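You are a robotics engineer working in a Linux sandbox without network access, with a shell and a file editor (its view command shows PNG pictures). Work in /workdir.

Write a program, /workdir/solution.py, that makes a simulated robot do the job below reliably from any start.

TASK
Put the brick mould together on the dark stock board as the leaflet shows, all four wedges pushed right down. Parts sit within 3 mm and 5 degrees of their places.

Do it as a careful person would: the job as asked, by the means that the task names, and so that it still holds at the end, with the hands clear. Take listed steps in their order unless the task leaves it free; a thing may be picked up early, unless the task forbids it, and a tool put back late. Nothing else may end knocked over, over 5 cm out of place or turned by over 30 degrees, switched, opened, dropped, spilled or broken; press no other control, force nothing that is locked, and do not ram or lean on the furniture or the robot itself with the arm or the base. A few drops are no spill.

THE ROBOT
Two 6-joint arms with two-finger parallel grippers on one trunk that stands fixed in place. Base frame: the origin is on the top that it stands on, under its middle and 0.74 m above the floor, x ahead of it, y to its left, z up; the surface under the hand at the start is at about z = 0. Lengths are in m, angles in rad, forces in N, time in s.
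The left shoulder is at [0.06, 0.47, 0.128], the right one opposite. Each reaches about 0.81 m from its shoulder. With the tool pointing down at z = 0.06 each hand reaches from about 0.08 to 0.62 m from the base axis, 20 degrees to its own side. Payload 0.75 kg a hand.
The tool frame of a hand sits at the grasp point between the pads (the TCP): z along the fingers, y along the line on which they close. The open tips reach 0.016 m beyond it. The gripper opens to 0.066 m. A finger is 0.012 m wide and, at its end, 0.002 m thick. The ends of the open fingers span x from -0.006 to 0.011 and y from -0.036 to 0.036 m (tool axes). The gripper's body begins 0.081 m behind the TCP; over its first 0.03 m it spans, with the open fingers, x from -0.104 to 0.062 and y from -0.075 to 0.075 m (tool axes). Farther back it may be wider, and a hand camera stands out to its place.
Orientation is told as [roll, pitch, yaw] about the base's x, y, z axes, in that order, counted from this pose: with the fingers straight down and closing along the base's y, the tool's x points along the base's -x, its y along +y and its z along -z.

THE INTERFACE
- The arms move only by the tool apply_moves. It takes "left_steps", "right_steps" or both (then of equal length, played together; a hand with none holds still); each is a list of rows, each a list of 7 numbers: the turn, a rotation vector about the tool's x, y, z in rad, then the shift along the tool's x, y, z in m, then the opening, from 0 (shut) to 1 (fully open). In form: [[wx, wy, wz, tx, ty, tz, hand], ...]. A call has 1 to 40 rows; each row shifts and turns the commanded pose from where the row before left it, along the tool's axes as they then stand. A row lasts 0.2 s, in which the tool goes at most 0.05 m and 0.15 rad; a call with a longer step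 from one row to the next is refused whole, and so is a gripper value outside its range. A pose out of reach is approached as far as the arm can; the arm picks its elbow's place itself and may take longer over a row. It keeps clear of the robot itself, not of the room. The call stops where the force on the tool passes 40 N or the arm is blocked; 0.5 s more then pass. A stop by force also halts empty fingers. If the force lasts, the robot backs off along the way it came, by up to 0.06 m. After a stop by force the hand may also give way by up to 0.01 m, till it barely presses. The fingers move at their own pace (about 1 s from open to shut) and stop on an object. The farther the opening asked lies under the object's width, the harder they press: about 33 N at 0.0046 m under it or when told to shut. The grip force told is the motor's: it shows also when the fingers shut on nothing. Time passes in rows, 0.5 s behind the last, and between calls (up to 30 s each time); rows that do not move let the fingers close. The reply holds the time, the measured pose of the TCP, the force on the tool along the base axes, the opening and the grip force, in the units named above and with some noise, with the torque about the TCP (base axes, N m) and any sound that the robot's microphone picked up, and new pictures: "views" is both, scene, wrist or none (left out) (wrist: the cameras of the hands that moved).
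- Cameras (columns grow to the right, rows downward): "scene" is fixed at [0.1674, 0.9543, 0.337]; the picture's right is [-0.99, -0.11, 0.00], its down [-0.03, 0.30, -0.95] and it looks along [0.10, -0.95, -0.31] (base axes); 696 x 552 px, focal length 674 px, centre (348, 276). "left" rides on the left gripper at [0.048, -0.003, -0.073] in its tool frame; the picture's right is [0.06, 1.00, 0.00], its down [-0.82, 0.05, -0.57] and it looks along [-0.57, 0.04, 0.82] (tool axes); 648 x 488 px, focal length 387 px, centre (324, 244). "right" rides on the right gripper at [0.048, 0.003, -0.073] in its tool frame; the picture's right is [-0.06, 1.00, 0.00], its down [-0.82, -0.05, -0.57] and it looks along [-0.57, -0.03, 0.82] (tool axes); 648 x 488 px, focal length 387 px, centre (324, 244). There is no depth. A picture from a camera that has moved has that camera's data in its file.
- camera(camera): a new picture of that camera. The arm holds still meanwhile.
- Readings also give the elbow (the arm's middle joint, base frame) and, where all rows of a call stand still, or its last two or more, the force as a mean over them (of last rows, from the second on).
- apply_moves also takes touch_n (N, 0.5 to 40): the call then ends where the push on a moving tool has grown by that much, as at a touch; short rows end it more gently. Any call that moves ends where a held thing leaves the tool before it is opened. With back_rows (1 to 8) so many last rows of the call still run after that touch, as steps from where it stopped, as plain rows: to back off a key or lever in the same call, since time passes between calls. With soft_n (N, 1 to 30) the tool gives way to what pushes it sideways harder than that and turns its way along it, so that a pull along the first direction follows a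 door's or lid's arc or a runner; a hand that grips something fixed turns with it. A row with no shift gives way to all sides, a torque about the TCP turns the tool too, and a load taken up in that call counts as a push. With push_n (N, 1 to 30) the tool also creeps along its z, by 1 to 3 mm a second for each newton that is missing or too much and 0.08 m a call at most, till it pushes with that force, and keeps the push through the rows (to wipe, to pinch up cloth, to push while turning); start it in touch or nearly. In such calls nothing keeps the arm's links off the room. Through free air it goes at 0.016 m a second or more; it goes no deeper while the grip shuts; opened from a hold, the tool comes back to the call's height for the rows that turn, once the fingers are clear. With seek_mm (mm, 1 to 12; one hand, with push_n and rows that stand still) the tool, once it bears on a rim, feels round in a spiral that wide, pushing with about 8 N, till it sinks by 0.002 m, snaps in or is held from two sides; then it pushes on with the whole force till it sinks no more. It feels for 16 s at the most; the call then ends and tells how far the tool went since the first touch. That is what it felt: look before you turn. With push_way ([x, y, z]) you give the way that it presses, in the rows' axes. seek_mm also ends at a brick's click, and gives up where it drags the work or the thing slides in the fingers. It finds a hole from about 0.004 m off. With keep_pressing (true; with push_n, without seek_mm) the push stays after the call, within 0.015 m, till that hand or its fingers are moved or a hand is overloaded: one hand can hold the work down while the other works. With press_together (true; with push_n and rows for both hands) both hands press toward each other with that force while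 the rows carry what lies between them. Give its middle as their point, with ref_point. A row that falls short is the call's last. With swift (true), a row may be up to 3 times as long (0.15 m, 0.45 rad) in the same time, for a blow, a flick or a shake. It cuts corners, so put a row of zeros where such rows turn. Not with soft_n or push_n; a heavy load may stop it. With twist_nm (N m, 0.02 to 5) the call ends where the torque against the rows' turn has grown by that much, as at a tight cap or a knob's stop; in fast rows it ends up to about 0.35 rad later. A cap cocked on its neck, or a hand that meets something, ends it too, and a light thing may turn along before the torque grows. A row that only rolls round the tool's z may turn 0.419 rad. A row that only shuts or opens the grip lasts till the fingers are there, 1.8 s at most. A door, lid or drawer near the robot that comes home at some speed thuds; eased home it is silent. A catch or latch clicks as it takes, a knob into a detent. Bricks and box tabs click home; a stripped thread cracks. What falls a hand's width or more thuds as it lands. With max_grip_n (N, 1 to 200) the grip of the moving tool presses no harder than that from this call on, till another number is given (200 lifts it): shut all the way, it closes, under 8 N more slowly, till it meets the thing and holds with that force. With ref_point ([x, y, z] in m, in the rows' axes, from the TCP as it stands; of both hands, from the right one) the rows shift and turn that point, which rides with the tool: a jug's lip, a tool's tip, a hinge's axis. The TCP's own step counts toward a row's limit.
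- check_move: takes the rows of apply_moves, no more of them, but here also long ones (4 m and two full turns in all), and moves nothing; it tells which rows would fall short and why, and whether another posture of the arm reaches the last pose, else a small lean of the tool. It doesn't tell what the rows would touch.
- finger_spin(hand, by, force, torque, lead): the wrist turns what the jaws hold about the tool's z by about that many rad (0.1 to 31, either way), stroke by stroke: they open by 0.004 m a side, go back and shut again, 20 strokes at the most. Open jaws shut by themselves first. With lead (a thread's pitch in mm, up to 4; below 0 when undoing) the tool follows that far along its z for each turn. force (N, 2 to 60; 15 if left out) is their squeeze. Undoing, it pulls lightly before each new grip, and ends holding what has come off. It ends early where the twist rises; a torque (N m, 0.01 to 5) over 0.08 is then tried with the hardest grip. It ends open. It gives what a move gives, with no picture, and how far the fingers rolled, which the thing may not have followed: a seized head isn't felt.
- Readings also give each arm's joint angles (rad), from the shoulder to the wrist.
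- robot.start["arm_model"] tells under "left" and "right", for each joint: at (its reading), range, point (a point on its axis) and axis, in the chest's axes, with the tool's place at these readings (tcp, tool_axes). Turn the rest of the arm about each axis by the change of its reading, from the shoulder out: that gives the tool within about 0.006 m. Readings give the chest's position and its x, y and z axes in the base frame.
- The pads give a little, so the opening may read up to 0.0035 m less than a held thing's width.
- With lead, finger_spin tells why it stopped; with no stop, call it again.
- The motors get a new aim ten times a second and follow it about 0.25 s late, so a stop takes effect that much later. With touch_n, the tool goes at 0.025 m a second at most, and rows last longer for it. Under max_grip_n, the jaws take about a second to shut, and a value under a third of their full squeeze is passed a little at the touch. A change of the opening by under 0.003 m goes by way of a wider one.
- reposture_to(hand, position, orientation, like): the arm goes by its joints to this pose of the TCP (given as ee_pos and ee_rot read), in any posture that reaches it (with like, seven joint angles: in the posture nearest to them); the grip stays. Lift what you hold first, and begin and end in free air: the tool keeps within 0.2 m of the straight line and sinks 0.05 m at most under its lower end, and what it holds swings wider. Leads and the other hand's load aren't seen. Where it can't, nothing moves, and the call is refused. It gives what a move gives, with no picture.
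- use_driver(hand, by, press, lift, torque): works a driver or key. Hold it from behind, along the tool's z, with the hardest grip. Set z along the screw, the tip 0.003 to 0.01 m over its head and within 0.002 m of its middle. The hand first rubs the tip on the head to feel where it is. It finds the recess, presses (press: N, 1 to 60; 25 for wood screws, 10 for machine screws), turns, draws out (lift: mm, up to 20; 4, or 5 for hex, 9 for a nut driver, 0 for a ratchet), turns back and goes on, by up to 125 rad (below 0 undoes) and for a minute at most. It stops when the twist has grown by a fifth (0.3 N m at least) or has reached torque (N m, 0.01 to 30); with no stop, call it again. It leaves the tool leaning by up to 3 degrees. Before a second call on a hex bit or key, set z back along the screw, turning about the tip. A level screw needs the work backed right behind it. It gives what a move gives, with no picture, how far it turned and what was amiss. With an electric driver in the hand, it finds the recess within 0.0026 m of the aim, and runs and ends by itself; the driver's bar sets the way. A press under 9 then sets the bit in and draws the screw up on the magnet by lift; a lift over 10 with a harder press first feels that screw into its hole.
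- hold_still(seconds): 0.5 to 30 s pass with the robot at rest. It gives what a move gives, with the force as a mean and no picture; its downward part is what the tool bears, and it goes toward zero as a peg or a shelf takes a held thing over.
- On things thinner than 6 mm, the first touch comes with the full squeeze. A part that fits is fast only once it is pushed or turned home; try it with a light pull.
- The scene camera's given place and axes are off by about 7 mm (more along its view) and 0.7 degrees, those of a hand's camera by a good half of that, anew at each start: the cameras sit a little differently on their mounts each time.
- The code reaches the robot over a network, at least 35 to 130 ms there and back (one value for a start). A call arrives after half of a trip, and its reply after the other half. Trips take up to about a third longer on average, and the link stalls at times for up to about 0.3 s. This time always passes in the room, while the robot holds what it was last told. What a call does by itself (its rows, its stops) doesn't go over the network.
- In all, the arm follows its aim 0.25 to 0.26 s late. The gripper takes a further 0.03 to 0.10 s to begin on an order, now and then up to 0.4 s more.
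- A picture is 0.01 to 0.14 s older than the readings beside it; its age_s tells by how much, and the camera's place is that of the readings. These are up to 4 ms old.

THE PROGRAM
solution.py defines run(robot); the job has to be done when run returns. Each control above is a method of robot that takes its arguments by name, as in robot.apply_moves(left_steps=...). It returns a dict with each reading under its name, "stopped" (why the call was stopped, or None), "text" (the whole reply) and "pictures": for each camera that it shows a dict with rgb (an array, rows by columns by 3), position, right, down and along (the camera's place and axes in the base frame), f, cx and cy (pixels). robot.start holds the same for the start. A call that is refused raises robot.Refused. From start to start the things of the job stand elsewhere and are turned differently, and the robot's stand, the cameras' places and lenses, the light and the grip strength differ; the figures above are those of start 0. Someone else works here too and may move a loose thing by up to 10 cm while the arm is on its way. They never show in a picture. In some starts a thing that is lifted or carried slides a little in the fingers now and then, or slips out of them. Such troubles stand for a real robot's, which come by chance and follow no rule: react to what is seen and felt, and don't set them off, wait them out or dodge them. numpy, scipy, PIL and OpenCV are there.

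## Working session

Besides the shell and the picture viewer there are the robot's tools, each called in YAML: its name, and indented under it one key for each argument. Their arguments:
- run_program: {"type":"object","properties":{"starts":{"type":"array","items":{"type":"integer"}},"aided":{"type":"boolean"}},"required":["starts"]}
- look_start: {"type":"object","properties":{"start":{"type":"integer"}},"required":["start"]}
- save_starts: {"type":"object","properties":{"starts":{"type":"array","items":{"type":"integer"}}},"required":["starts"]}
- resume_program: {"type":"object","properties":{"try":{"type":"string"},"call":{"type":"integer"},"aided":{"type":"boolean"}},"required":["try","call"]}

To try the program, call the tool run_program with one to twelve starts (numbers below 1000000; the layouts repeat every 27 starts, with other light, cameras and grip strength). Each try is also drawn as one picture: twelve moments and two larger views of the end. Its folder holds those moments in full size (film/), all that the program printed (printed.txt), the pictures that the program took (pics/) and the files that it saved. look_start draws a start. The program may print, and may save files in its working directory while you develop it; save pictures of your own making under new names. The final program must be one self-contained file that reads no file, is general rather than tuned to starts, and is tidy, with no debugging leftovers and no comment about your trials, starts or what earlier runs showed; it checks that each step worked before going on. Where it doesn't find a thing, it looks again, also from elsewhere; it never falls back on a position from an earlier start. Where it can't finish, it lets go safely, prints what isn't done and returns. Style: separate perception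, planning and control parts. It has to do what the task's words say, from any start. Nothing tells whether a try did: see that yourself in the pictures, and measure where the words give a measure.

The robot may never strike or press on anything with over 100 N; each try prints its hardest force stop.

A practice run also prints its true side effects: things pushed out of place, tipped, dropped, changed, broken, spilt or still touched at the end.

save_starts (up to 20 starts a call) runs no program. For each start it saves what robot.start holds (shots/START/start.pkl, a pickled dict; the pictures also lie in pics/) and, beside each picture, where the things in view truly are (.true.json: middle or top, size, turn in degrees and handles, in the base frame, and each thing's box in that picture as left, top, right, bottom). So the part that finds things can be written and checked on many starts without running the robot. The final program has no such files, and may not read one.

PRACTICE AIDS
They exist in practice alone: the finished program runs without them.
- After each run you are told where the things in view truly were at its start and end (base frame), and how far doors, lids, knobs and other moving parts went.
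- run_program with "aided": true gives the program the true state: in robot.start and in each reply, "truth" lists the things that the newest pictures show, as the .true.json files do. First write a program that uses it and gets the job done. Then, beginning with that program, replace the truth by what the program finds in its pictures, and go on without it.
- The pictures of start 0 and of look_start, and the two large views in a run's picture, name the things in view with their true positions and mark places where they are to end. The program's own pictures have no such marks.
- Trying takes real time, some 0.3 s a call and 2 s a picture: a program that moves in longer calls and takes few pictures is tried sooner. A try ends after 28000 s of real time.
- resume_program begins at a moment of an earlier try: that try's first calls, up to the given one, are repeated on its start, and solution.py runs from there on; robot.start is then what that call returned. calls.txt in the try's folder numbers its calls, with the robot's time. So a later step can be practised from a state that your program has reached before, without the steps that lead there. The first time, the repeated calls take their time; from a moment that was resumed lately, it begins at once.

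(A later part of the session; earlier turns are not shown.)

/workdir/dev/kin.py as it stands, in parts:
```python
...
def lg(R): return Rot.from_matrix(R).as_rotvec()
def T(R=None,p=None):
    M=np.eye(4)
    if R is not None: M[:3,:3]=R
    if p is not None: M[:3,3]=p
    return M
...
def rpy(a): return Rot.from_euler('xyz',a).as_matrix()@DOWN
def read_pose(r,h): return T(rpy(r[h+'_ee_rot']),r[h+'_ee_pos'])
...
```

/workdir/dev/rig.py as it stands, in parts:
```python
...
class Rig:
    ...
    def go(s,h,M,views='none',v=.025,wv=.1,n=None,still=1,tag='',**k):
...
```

View /workdir/out/a.png

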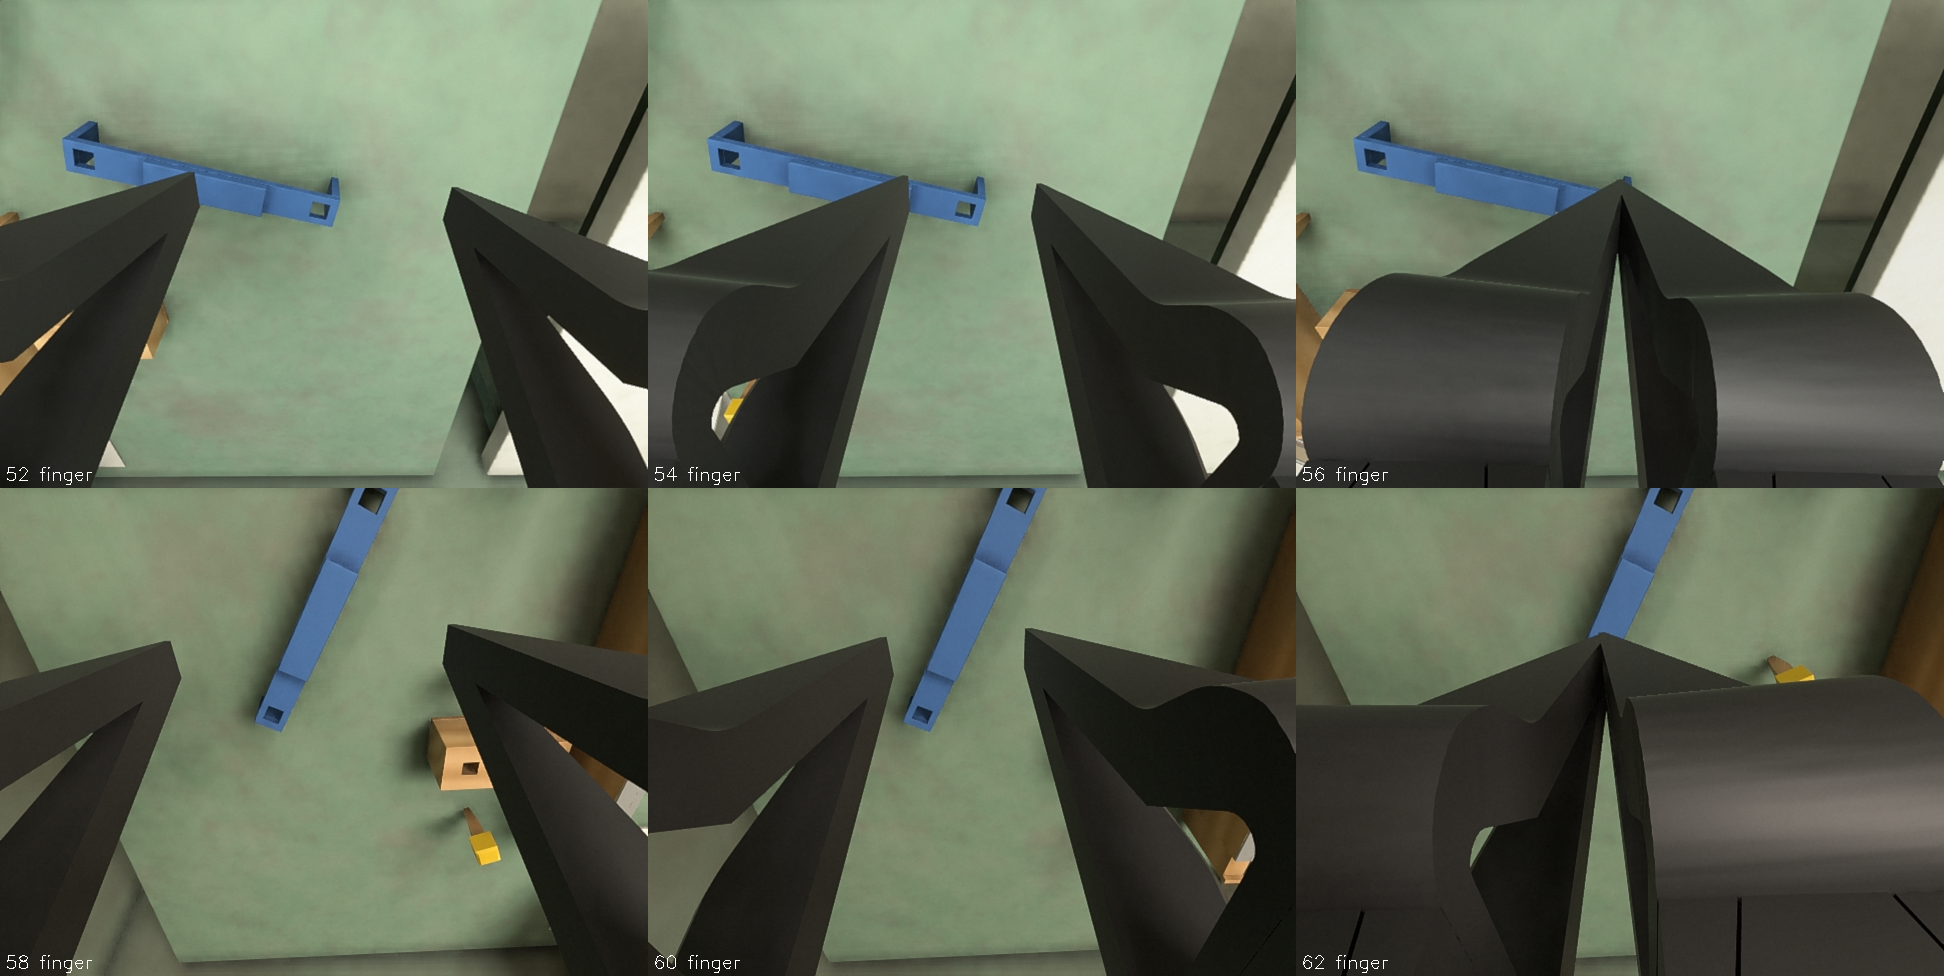

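```bash
cd /workdir; cat > tools/odd.py <<'E'
import pickle, numpy as np, cv2, json
ims=[]
for s,name,c in [(10,'steel yoke',(.345,.229)),(16,'steel yoke',(.466,-.254)),(2,'wedge',(.325,.261)),(14,'wedge',(.449,.353)),(24,'wedge',(.448,.328)),(20,'wedge',(.322,-.337)),(14,'frog',(.54,-.04)),(8,'w',(.48,.2))]:
    d=pickle.load(open(f'shots/{s}/start.pkl','rb')); p=d['pictures']['scene']
    X=np.array([*c,.03])-p['position']; z=X@p['along']; u=X@p['right']/z*p['f']+p['cx']; v=X@p['down']/z*p['f']+p['cy']
    r=.17*p['f']/z
    im=cv2.warpAffine(p['rgb'][:,:,::-1],np.array([[225/r,0,225-u*225/r],[0,225/r,225-v*225/r]]),(450,450),flags=cv2.INTER_CUBIC)
    cv2.putText(im,str(s),(10,30),0,1,(0,0,255),2); ims.append(im)
cv2.imwrite('out/a.png',np.vstack([np.hstack(ims[:4]),np.hstack(ims[4:])]))
for s in range(27):
    th=json.load(open(f'shots/{s}/pics/000_scene.true.json'))['things']
    print(s,[(t['centre'][:2],t['yaw']) for t in th if t['name'] in('wedge holder','leaflet')])
E
python3 tools/odd.py
```

```text
0 [([0.46, 0.295], -90.0), ([0.549, -0.373], -105.0), ([0.703, 0.0], -91.0)]
1 [([0.41, 0.395], -90.0), ([0.41, -0.255], -90.0), ([0.622, 0.012], -86.0)]
2 [([0.41, -0.355], -90.0), ([0.35, 0.316], -95.0), ([0.651, -0.069], -90.0)]
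3 [([0.46, 0.395], -90.0), ([0.46, -0.255], -90.0), ([0.706, 0.182], -89.0)]
4 [([0.46, -0.255], -90.0), ([0.46, 0.395], -90.0), ([0.688, 0.099], -91.0)]
5 [([0.613, -0.039], -93.0), ([0.41, 0.295], -90.0), ([0.41, -0.355], -90.0)]
6 [([0.46, -0.355], -90.0), ([0.46, 0.295], -90.0), ([0.671, -0.08], -93.0)]
7 [([0.46, -0.455], -90.0), ([0.46, 0.195], -90.0), ([0.679, -0.229], -95.0)]
8 [([0.46, -0.305], -90.0), ([0.694, 0.002], -92.0), ([0.46, 0.345], -90.0)]
9 [([0.41, -0.355], -90.0), ([0.41, 0.295], -90.0), ([0.641, -0.026], -92.0)]
10 [([0.46, -0.255], -90.0), ([0.46, 0.395], -90.0), ([0.672, 0.083], -93.0)]
11 [([0.46, -0.205], -90.0), ([0.46, 0.445], -90.0), ([0.692, 0.17], -92.0)]
12 [([0.46, -0.305], -90.0), ([0.46, 0.345], -90.0), ([0.699, 0.015], -93.0)]
13 [([0.46, 0.345], -90.0), ([0.46, -0.305], -90.0), ([0.707, -0.019], -89.0)]
14 [([0.41, -0.355], -90.0), ([0.434, 0.298], -108.0), ([0.666, -0.03], -90.0)]
15 [([0.46, -0.305], -90.0), ([0.46, 0.345], -90.0), ([0.655, -0.097], -93.0)]
16 [([0.46, 0.195], -90.0), ([0.46, -0.455], -90.0)]
17 [([0.46, -0.355], -90.0), ([0.46, 0.295], -90.0), ([0.694, -0.119], -90.0)]
18 [([0.46, -0.405], -90.0), ([0.46, 0.245], -90.0), ([0.683, 0.004], -93.0)]
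19 [([0.46, -0.255], -90.0), ([0.46, 0.395], -90.0), ([0.709, 0.07], -90.0)]
20 [([0.446, -0.209], -112.0), ([0.41, 0.445], -90.0), ([0.643, 0.016], -87.0)]
21 [([0.46, -0.455], -90.0), ([0.46, 0.195], -90.0), ([0.678, -0.174], -86.0)]
22 [([0.46, 0.395], -90.0), ([0.46, -0.255], -90.0), ([0.654, 0.103], -100.0)]
23 [([0.46, -0.255], -90.0), ([0.46, 0.395], -90.0), ([0.69, 0.08], -90.0)]
24 [([0.46, -0.305], -90.0), ([0.477, 0.343], -87.0), ([0.686, 0.07], -86.0)]
25 [([0.46, 0.295], -90.0), ([0.46, -0.355], -90.0), ([0.707, -0.106], -89.0)]
26 [([0.46, -0.355], -90.0), ([0.46, 0.295], -90.0), ([0.684, -0.023], -87.0)]
```

View /workdir/out/a.png

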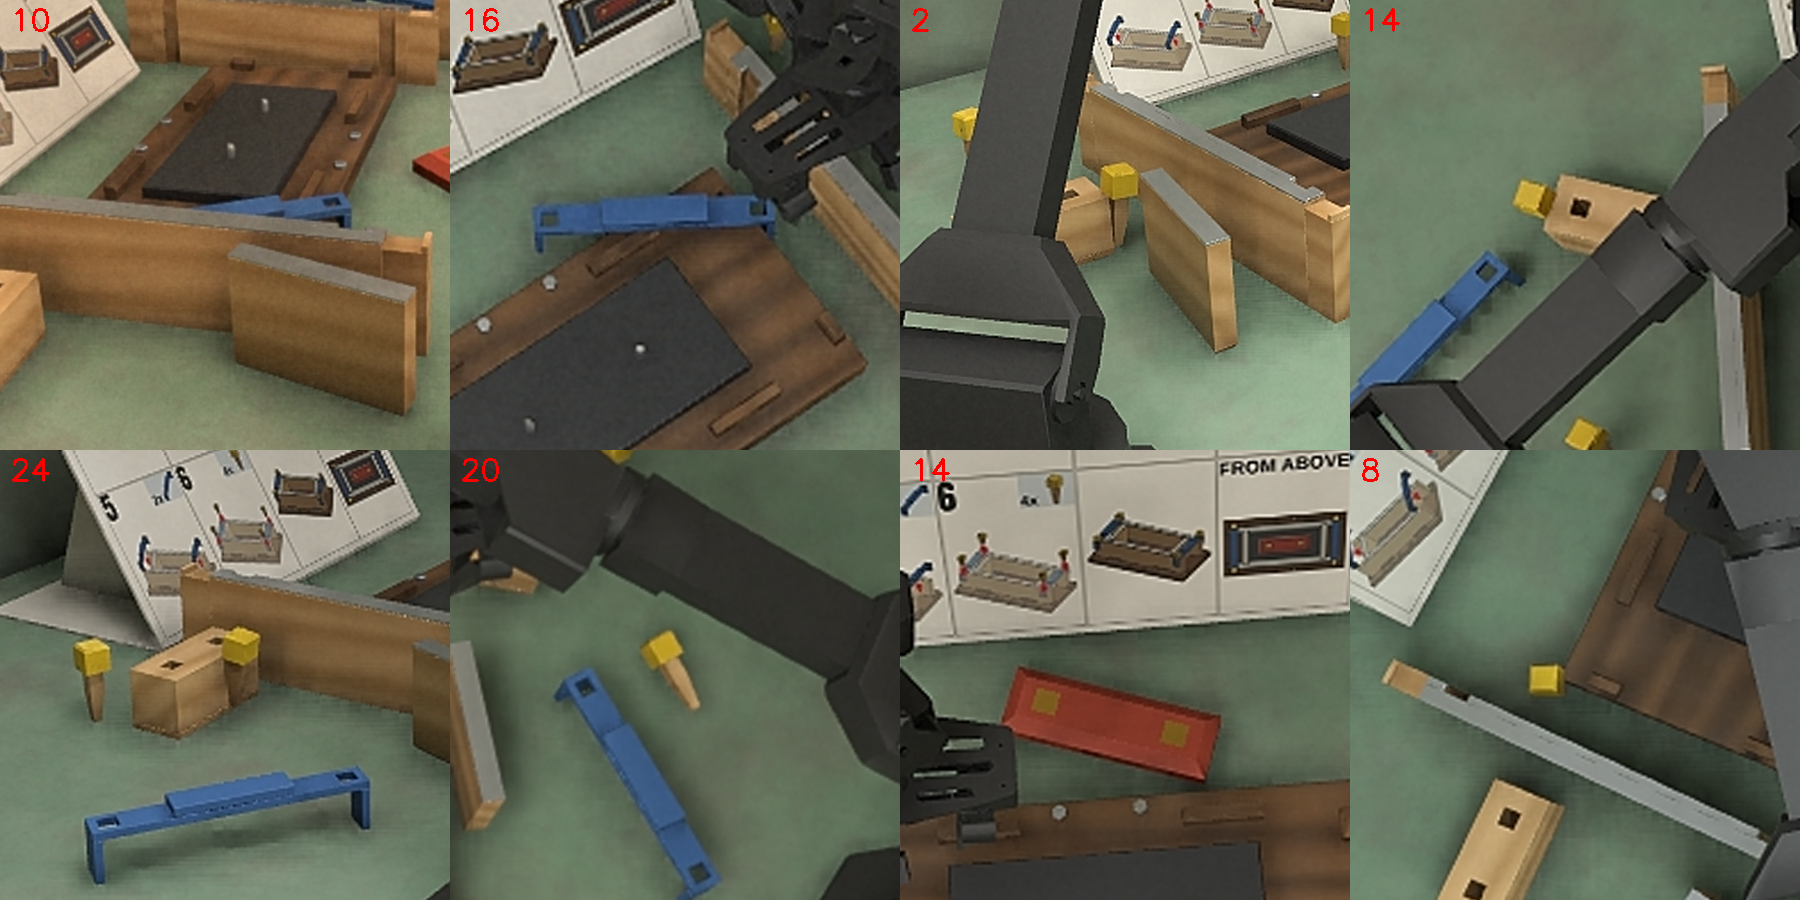

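```bash
cd /workdir; mkdir -p src; cat > src/m0_geometry.py <<'E'
"""Puts the brick mould together on its stock board.

The order is the leaflet's: frog block, sides, ends, yokes, wedges. Every pose is measured by
fitting solid models to the edges in the hand cameras' pictures; the board, which is bolted down,
also serves to calibrate the arms. The file has five parts: geometry, perception, planning,
control, and the job itself. Lengths are in metres unless a name or comment says millimetres.
"""
import itertools

import cv2
import numpy as np
from scipy.spatial import ConvexHull
from scipy.spatial.transform import Rotation

# ======================================================================================
# Geometry: poses, solids, the parts and their places, the arms' linkage
# ======================================================================================

MM = 1e-3
UP = np.array([0.0, 0.0, 1.0])
FINGERS_DOWN = np.diag([-1.0, 1.0, -1.0])
HANDS = ("left", "right")


def rotation(vector):
    return cv2.Rodrigues(np.asarray(vector, float))[0]


def rotation_vector(matrix):
    return Rotation.from_matrix(matrix).as_rotvec()


def pose(position=(0, 0, 0), axes=None):
    """A 4x4 pose."""
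    out = np.eye(4)
    out[:3, 3] = position
    if axes is not None:
        out[:3, :3] = axes
    return out


def flat_pose(x, y, z, yaw):
    return pose((x, y, z), rotation((0, 0, yaw)))


def inverse(frame):
    return pose(-frame[:3, :3].T @ frame[:3, 3], frame[:3, :3].T)


def moved(frame, points):
    return points @ frame[:3, :3].T + frame[:3, 3]


def nudged(frame, step):
    """The frame shifted by step[:3] and turned by step[3:], both in its own axes."""
    return frame @ pose(step[:3], rotation(step[3:]))


def difference(frame, other):
    """The step that nudges frame onto other."""
    step = inverse(frame) @ other
    return np.r_[step[:3, 3], rotation_vector(step[:3, :3])]


def shifted(frame, shift):
    return pose(frame[:3, 3] + shift, frame[:3, :3])


def raised(frame, height):
    return shifted(frame, UP * height)


def yaw_of(frame):
    return np.arctan2(frame[1, 0], frame[0, 0])


def tilt_of(frame):
    return np.arccos(np.clip(frame[2, 2], -1, 1))


def wrapped(angle, period=2 * np.pi):
    return (angle + period / 2) % period - period / 2


def blend(first, last, share):
    """The pose that lies this share of the way along the straight line from first to last."""
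    turn = rotation_vector(first[:3, :3].T @ last[:3, :3])
    return pose(first[:3, 3] + share * (last[:3, 3] - first[:3, 3]),
                first[:3, :3] @ rotation(share * turn))


def tool_pose(position, roll=0.0, pitch=0.0, yaw=0.0):
    return pose(position, Rotation.from_euler("xyz", (roll, pitch, yaw)).as_matrix() @ FINGERS_DOWN)


E
cat > src/m2_linkage.py <<'E'
class Linkage:
    """One arm's joints: waist, shoulder, elbow, forearm roll, wrist bend, tool roll."""

    LOW = np.array([-2.9, -1.5, 0.22, -1.5, 0.3, -2.95])
    HIGH = np.array([2.9, 1.36, 2.6, 1.5, 2.14, 2.95])

    def __init__(self, model, chest):
        points = np.array(model["point"]) + chest
        self.shoulder = points[1]
        self.upper = np.linalg.norm(points[3] - points[1])
        self.fore = np.linalg.norm(points[5] - points[3])
        self.hand = np.linalg.norm(np.array(model["tcp"]) + chest - points[5])

    def chain(self, q):
        """The tool's pose, the elbow's place and the wrist's place."""
        arm = rotation((0, 0, q[0])) @ rotation((0, q[1], 0))
        elbow = self.shoulder + arm[:, 2] * self.upper
        arm = arm @ rotation((0, q[2], 0))
        wrist = elbow + arm[:, 2] * self.fore
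        axes = arm @ rotation((0, 0, q[3])) @ rotation((0, q[4], 0)) @ rotation((0, 0, q[5]))
        return pose(wrist + axes[:, 2] * self.hand, axes), elbow, wrist

    def tool(self, q):
        return self.chain(q)[0]

    def joints(self, tool):
        """The elbow-up posture for a tool pose; a stretched arm where that is out of reach."""
        span = tool[:3, 3] - tool[:3, 2] * self.hand - self.shoulder
        cosine = (span @ span - self.upper ** 2 - self.fore ** 2) / (2 * self.upper * self.fore)
        elbow = np.arccos(np.clip(cosine, -1, 1))
        waist = np.arctan2(span[1], span[0])
        shoulder = (np.arctan2(np.hypot(span[0], span[1]), span[2])
                    - np.arctan2(self.fore * np.sin(elbow), self.upper + self.fore * np.cos(elbow)))
        rest = rotation((0, -shoulder - elbow, 0)) @ rotation((0, 0, -waist)) @ tool[:3, :3]
        return np.array([waist, shoulder, elbow, np.arctan2(rest[1, 2], rest[0, 2]),
                         np.arccos(np.clip(rest[2, 2], -1, 1)), np.arctan2(rest[2, 1], -rest[2, 0])])

    def slack(self, q):
        """How far the posture is from the nearest joint limit; below zero it is beyond one."""
        return min((q - self.LOW).min(), (self.HIGH - q).min())


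E
cat > tools/t_link.py <<'E'
import pickle,numpy as np
exec(open('src/m0_geometry.py').read()); exec(open('src/m2_linkage.py').read())
np.set_printoptions(precision=4,suppress=True,linewidth=200)
for s in (0,4,7):
  st=pickle.load(open(f'shots/{s}/start.pkl','rb'))
  for h in HANDS:
    L=Linkage(st['arm_model'][h],np.array(st['chest position'])); M=tool_pose(st[h+'_ee_pos'],*st[h+'_ee_rot']); q=L.joints(M)
    print(L.shoulder,L.upper,L.fore,L.hand,q,st[h+'_joint angles'],np.abs(L.tool(q)-M).max())
E
python3 tools/t_link.py
cat > solution.py <<'E'
import sys,time; sys.path.insert(0,'/workdir/dev')
from rig import *
def run(robot):
    R=Rig(robot); h='left'
    M=T(rpy([0,0,-.5]),[.38,.2,.16]); R.go(h,M,tag='to',still=3)
    def rep(tag):
        X=read_pose(R.r,h); C=R.cmd[h]; print(tag,((X[:3,3]-M[:3,3])*1e3).round(1),((X[:3,3]-C[:3,3])*1e3).round(1),(lg(X[:3,:3]@C[:3,:3].T)*1e3).round(0))
    for d,n in (([0,0,-.001],6),([0,0,-.0001],10),([.0003,.0003,0],10),([0,0,0],3),([0,0,-.004],6)):
        for i in range(n):
            C=R.cmd[h].copy(); C[:3,3]+=d; R.go(h,C,n=1,still=0); rep(d)
    for k in range(4):
      for d in (.03,-.03):
        C=R.cmd[h].copy(); C[2,3]+=d; R.go(h,C,n=5,still=1); rep(d)
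E
```

```text
[0.06   0.4699 0.1281] 0.30580271418023747 0.300124724073176 0.19981964367899366 [-0.9675  0.8642  0.3724 -0.0001  1.9172 -0.9675] [0.967, 0.674, 0.0, 0.56, 0.0, 1.922, 0.967] 2.220446049250313e-16
[ 0.06   -0.4701  0.1281] 0.3058593304118742 0.2999554133533849 0.19971054053304246 [ 0.6735  0.1929  1.2026 -0.0011  1.7559  0.6713] [0.672, -0.003, 0.0, 1.398, 0.0, 1.758, 0.67] 1.1102230246251565e-16
[0.06  0.47  0.128] 0.30587481099299435 0.3000633766390027 0.19981213676851567 [-0.8869  0.3877  1.1317  0.0003  1.6336 -0.8858] [0.887, 0.192, 0.0, 1.328, 0.0, 1.634, 0.885] 3.3306690738754696e-16
[ 0.06  -0.47   0.128] 0.3058945896873627 0.29999169988518015 0.199709063389722 [-0.0027  0.1242  1.472   0.002   1.5533 -0.0027] [-0.002, -0.072, 0.0, 1.667, 0.0, 1.557, -0.003] 1.0408340855860843e-16
[0.06   0.4701 0.128 ] 0.30589633865085736 0.300017816137642 0.19971024009799798 [0.0015 0.1268 1.5339 0.002  1.4899 0.0033] [-0.002, -0.068, 0.0, 1.73, -0.002, 1.491, -0.003] 2.220446049250313e-16
[ 0.06   -0.4699  0.128 ] 0.30590910414696715 0.2999728321031756 0.19971482168331922 [ 0.0015  0.1282  1.5351 -0.002   1.4903  0.0036] [0.002, -0.068, 0.0, 1.731, -0.002, 1.491, 0.002] 4.440892098500626e-16
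```

run_program:
  starts: [4]
  aided: true

```text
start 4: the program ran to its end; ended at 45 s after 44 calls; force stops 0; side effects: none; picture: runs/008_start4/film.png
truly, at the start (base frame, m): frog block middle [0.235, 0.007, 0.01], turned 102.0 degrees; mould side middle [0.378, 0.292, 0.041], turned 2.0 degrees; mould end middle [0.211, 0.378, 0.041], turned -118.0 degrees; steel yoke middle [0.313, 0.521, 0.022], turned -15.0 degrees; wedge middle [0.563, 0.365, 0.031], turned -2.0 degrees; wedge middle [0.357, 0.347, 0.031], turned 172.0 degrees; mould side middle [0.395, -0.171, 0.041], turned 178.0 degrees; mould end middle [0.182, -0.232, 0.041], turned -100.0 degrees; steel yoke middle [0.337, -0.401, 0.022], turned 62.0 degrees; wedge middle [0.386, -0.274, 0.031], turned -66.0 degrees; wedge middle [0.553, -0.256, 0.031], turned -70.0 degrees; wedge holder middle [0.46, -0.255, 0.024], turned -90.0 degrees; wedge holder middle [0.46, 0.395, 0.024], turned -90.0 degrees; leaflet middle [0.688, 0.099, 0.133], turned -91.0 degrees
truly, at the end (base frame, m): frog block middle [0.235, 0.007, 0.01], turned 102.0 degrees; mould side middle [0.378, 0.292, 0.041], turned 2.0 degrees; mould end middle [0.211, 0.378, 0.041], turned -118.0 degrees; steel yoke middle [0.313, 0.521, 0.022], turned -15.0 degrees; wedge middle [0.563, 0.365, 0.031], turned -2.0 degrees; wedge middle [0.357, 0.347, 0.031], turned 172.0 degrees; mould side middle [0.395, -0.171, 0.041], turned 178.0 degrees; mould end middle [0.182, -0.232, 0.041], turned -100.0 degrees; steel yoke middle [0.337, -0.401, 0.022], turned 62.0 degrees; wedge middle [0.386, -0.274, 0.031], turned -66.0 degrees; wedge middle [0.553, -0.256, 0.031], turned -70.0 degrees; wedge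 holder middle [0.46, 0.395, 0.024], turned -90.0 degrees; wedge holder middle [0.46, -0.255, 0.024], turned -90.0 degrees; leaflet middle [0.688, 0.099, 0.133], turned -91.0 degrees
] [-0.6 -1.1  1.5] [-0.6 -1.1  6.5] [-12.  -7.   2.]
[0, 0, -0.001] [-0.6 -0.9  0.7] [-0.6 -0.9  6.7] [-12.  -7.   2.]
[0, 0, -0.0001] [-0.7 -0.9  0.4] [-0.7 -0.9  6.5] [-12.  -7.   2.]
[0, 0, -0.0001] [-0.7 -0.8  0.2] [-0.7 -0.8  6.4] [-11.  -5.   2.]
[0, 0, -0.0001] [-0.7 -0.8 -0.1] [-0.7 -0.8  6.2] [-11.  -5.   2.]
[0, 0, -0.0001] [-0.8 -0.7 -0.3] [-0.8 -0.7  6.1] [-11.  -5.   2.]
[0, 0, -0.0001] [-0.8 -0.7 -0.5] [-0.8 -0.7  6. ] [-11.  -5.   2.]
[0, 0, -0.0001] [-0.7 -0.6 -0.7] [-0.7 -0.6  5.9] [-10.  -5.   2.]
[0, 0, -0.0001] [-0.4 -0.9 -0.9] [-0.4 -0.9  5.8] [-12.  -7.   3.]
[0, 0, -0.0001] [-0.4 -0.8 -1.2] [-0.4 -0.8  5.6] [-11.  -6.   3.]
[0, 0, -0.0001] [-0.5 -0.8 -1.5] [-0.5 -0.8  5.4] [-11.  -6.   3.]
[0, 0, -0.0001] [-0.6 -0.7 -1.7] [-0.6 -0.7  5.3] [-11.  -6.   3.]
[0.0003, 0.0003, 0] [-0.6 -0.6 -1.8] [-0.9 -0.9  5.2] [-8. -5.  3.]
[0.0003, 0.0003, 0] [-0.6 -0.6 -2. ] [-1.2 -1.2  5. ] [-8. -5.  3.]
[0.0003, 0.0003, 0] [ 0.2  0.6 -2. ] [-0.7 -0.3  5. ] [-8. -5.  3.]
[0.0003, 0.0003, 0] [ 0.2  0.7 -2.2] [-1.  -0.5  4.8] [-8. -5.  3.]
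[0.0003, 0.0003, 0] [ 0.4  1.  -2.4] [-1.1 -0.5  4.6] [-8. -5.  3.]
[0.0003, 0.0003, 0] [ 0.4  1.  -2.5] [-1.4 -0.8  4.5] [-8. -5.  3.]
[0.0003, 0.0003, 0] [ 0.5  0.9 -2.5] [-1.6 -1.2  4.5] [-8. -4.  3.]
[0.0003, 0.0003, 0] [ 0.7  1.1 -2.6] [-1.7 -1.3  4.4] [-8. -4.  3.]
[0.0003, 0.0003, 0] [ 0.9  1.4 -2.8] [-1.8 -1.3  4.2] [-8. -4.  3.]
[0.0003, 0.0003, 0] [ 0.9  1.9 -2.9] [-2.1 -1.1  4.1] [-8. -4.  3.]
[0, 0, 0] [ 1.1  2.1 -3. ] [-1.9 -0.9  4. ] [-8. -4.  3.]
[0, 0, 0] [ 1.2  2.2 -3.1] [-1.8 -0.8  3.9] [-8. -4.  3.]
[0, 0, 0] [ 1.2  2.2 -3.1] [-1.8 -0.8  3.9] [-8. -4.  3.]
[0, 0, -0.004] [ 2.1  1.7 -4.6] [-0.9 -1.3  6.4] [-12.  -7.   3.]
[0, 0, -0.004] [ 2.4  1.5 -7.6] [-0.6 -1.5  7.4] [-13.  -9.   3.]
[0, 0, -0.004] [  2.1   1.9 -11.6] [-0.9 -1.1  7.4] [-12.  -7.   2.]
[0, 0, -0.004] [  2.3   1.7 -15.2] [-0.7 -1.3  7.8] [-13.  -9.   3.]
[0, 0, -0.004] [  2.5   1.7 -19.3] [-0.5 -1.3  7.7] [-13.  -9.   3.]
[0, 0, -0.004] [  3.2   1.4 -23.2] [ 0.2 -1.6  7.8] [-12.  -7.   2.]
0.03 [ 1.4  2.8 -8.7] [-1.6 -0.2 -7.7] [ 6. 15.  1.]
-0.03 [  2.4   2.4 -25.2] [-0.6 -0.6  5.8] [-9. -6.  2.]
0.03 [ 1.1  3.4 -8.5] [-1.9  0.4 -7.5] [ 8. 15.  3.]
-0.03 [  3.6   1.8 -23.6] [ 0.6 -1.2  7.4] [-12.  -7.   3.]
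0.03 [ 1.3  3.2 -9. ] [-1.7  0.2 -8. ] [ 9. 16.  2.]
-0.03 [  3.2   1.9 -24.9] [ 0.2 -1.1  6.1] [-10.  -8.   3.]
0.03 [ 1.9  3.  -8. ] [-1.1  0.  -7. ] [ 6. 15.  2.]
-0.03 [  3.4   2.1 -24.8] [ 0.4 -0.9  6.2] [-10.  -7.   3.]
```

```bash
cd /workdir && ls -la . src dev tools && cat src/m0_geometry.py src/m2_linkage.py
```

```text
.:
total 44
drwxr-xr-x 10 agent agent 4096 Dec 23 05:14 .
drwxr-xr-x 22 root  root  4096 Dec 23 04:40 ..
drwxr-xr-x  3 agent agent 4096 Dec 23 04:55 dev
drwxr-xr-x  2 agent agent 4096 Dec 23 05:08 out
drwxr-xr-x  2 agent agent 4096 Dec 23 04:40 pics
drwxr-xr-x  8 agent agent 4096 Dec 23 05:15 runs
drwxr-xr-x 29 agent agent 4096 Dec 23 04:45 shots
-rw-r--r--  1 agent agent  670 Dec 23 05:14 solution.py
drwxr-xr-x  2 agent agent 4096 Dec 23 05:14 src
drwxr-xr-x  3 agent agent 4096 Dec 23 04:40 start0
drwxr-xr-x  2 agent agent 4096 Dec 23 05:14 tools

dev:
total 32
drwxr-xr-x  3 agent agent  4096 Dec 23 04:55 .
drwxr-xr-x 10 agent agent  4096 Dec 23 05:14 ..
drwxr-xr-x  2 agent agent  4096 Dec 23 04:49 __pycache__
-rw-r--r--  1 agent agent  1931 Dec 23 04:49 kin.py
-rw-r--r--  1 agent agent  1265 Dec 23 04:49 rig.py
-rw-r--r--  1 agent agent 10378 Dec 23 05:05 solids.py

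src:
total 16
drwxr-xr-x  2 agent agent 4096 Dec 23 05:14 .
drwxr-xr-x 10 agent agent 4096 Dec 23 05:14 ..
-rw-r--r--  1 agent agent 2716 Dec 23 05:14 m0_geometry.py
-rw-r--r--  1 agent agent 2083 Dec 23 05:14 m2_linkage.py

tools:
total 68
drwxr-xr-x  2 agent agent 4096 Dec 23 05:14 .
drwxr-xr-x 10 agent agent 4096 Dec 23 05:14 ..
-rw-r--r--  1 agent agent  663 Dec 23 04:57 an1.py
-rw-r--r--  1 agent agent  820 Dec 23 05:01 an2.py
-rw-r--r--  1 agent agent 1532 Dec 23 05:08 an3.py
-rw-r--r--  1 agent agent  556 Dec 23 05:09 an4.py
-rw-r--r--  1 agent agent 3030 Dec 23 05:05 bundle.py
-rw-r--r--  1 agent agent 3405 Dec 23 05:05 bundle2.py
-rw-r--r--  1 agent agent  982 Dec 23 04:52 crop.py
-rw-r--r--  1 agent agent  416 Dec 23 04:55 fing0.py
-rw-r--r--  1 agent agent 1301 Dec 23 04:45 layouts.py
-rw-r--r--  1 agent agent  494 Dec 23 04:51 mont.py
-rw-r--r--  1 agent agent  785 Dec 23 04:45 montage0.py
-rw-r--r--  1 agent agent  944 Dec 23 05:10 odd.py
-rw-r--r--  1 agent agent 1033 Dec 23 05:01 plot.py
-rw-r--r--  1 agent agent  966 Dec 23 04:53 rect.py
-rw-r--r--  1 agent agent  476 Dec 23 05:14 t_link.py
"""Puts the brick mould together on its stock board.

The order is the leaflet's: frog block, sides, ends, yokes, wedges. Every pose is measured by
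fitting solid models to the edges in the hand cameras' pictures; the board, which is bolted down,
also serves to calibrate the arms. The file has five parts: geometry, perception, planning,
control, and the job itself. Lengths are in metres unless a name or comment says millimetres.
"""
import itertools

import cv2
import numpy as np
from scipy.spatial import ConvexHull
from scipy.spatial.transform import Rotation

# ======================================================================================
# Geometry: poses, solids, the parts and their places, the arms' linkage
# ======================================================================================

MM = 1e-3
UP = np.array([0.0, 0.0, 1.0])
FINGERS_DOWN = np.diag([-1.0, 1.0, -1.0])
HANDS = ("left", "right")


def rotation(vector):
    return cv2.Rodrigues(np.asarray(vector, float))[0]


def rotation_vector(matrix):
    return Rotation.from_matrix(matrix).as_rotvec()


def pose(position=(0, 0, 0), axes=None):
    """A 4x4 pose."""
    out = np.eye(4)
    out[:3, 3] = position
    if axes is not None:
        out[:3, :3] = axes
    return out


def flat_pose(x, y, z, yaw):
    return pose((x, y, z), rotation((0, 0, yaw)))


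def inverse(frame):
    return pose(-frame[:3, :3].T @ frame[:3, 3], frame[:3, :3].T)


def moved(frame, points):
    return points @ frame[:3, :3].T + frame[:3, 3]


def nudged(frame, step):
    """The frame shifted by step[:3] and turned by step[3:], both in its own axes."""
    return frame @ pose(step[:3], rotation(step[3:]))


def difference(frame, other):
    """The step that nudges frame onto other."""
    step = inverse(frame) @ other
    return np.r_[step[:3, 3], rotation_vector(step[:3, :3])]


def shifted(frame, shift):
    return pose(frame[:3, 3] + shift, frame[:3, :3])


def raised(frame, height):
    return shifted(frame, UP * height)


def yaw_of(frame):
    return np.arctan2(frame[1, 0], frame[0, 0])


def tilt_of(frame):
    return np.arccos(np.clip(frame[2, 2], -1, 1))


def wrapped(angle, period=2 * np.pi):
    return (angle + period / 2) % period - period / 2


def blend(first, last, share):
    """The pose that lies this share of the way along the straight line from first to last."""
    turn = rotation_vector(first[:3, :3].T @ last[:3, :3])
    return pose(first[:3, 3] + share * (last[:3, 3] - first[:3, 3]),
                first[:3, :3] @ rotation(share * turn))


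def tool_pose(position, roll=0.0, pitch=0.0, yaw=0.0):
    return pose(position, Rotation.from_euler("xyz", (roll, pitch, yaw)).as_matrix() @ FINGERS_DOWN)


class Linkage:
    """One arm's joints: waist, shoulder, elbow, forearm roll, wrist bend, tool roll."""

    LOW = np.array([-2.9, -1.5, 0.22, -1.5, 0.3, -2.95])
    HIGH = np.array([2.9, 1.36, 2.6, 1.5, 2.14, 2.95])

    def __init__(self, model, chest):
        points = np.array(model["point"]) + chest
        self.shoulder = points[1]
        self.upper = np.linalg.norm(points[3] - points[1])
        self.fore = np.linalg.norm(points[5] - points[3])
        self.hand = np.linalg.norm(np.array(model["tcp"]) + chest - points[5])

    def chain(self, q):
        """The tool's pose, the elbow's place and the wrist's place."""
        arm = rotation((0, 0, q[0])) @ rotation((0, q[1], 0))
        elbow = self.shoulder + arm[:, 2] * self.upper
        arm = arm @ rotation((0, q[2], 0))
        wrist = elbow + arm[:, 2] * self.fore
        axes = arm @ rotation((0, 0, q[3])) @ rotation((0, q[4], 0)) @ rotation((0, 0, q[5]))
        return pose(wrist + axes[:, 2] * self.hand, axes), elbow, wrist

    def tool(self, q):
        return self.chain(q)[0]

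    def joints(self, tool):
        """The elbow-up posture for a tool pose; a stretched arm where that is out of reach."""
        span = tool[:3, 3] - tool[:3, 2] * self.hand - self.shoulder
        cosine = (span @ span - self.upper ** 2 - self.fore ** 2) / (2 * self.upper * self.fore)
        elbow = np.arccos(np.clip(cosine, -1, 1))
        waist = np.arctan2(span[1], span[0])
        shoulder = (np.arctan2(np.hypot(span[0], span[1]), span[2])
                    - np.arctan2(self.fore * np.sin(elbow), self.upper + self.fore * np.cos(elbow)))
        rest = rotation((0, -shoulder - elbow, 0)) @ rotation((0, 0, -waist)) @ tool[:3, :3]
        return np.array([waist, shoulder, elbow, np.arctan2(rest[1, 2], rest[0, 2]),
                         np.arccos(np.clip(rest[2, 2], -1, 1)), np.arctan2(rest[2, 1], -rest[2, 0])])

    def slack(self, q):
        """How far the posture is from the nearest joint limit; below zero it is beyond one."""
        return min((q - self.LOW).min(), (self.HIGH - q).min())
```

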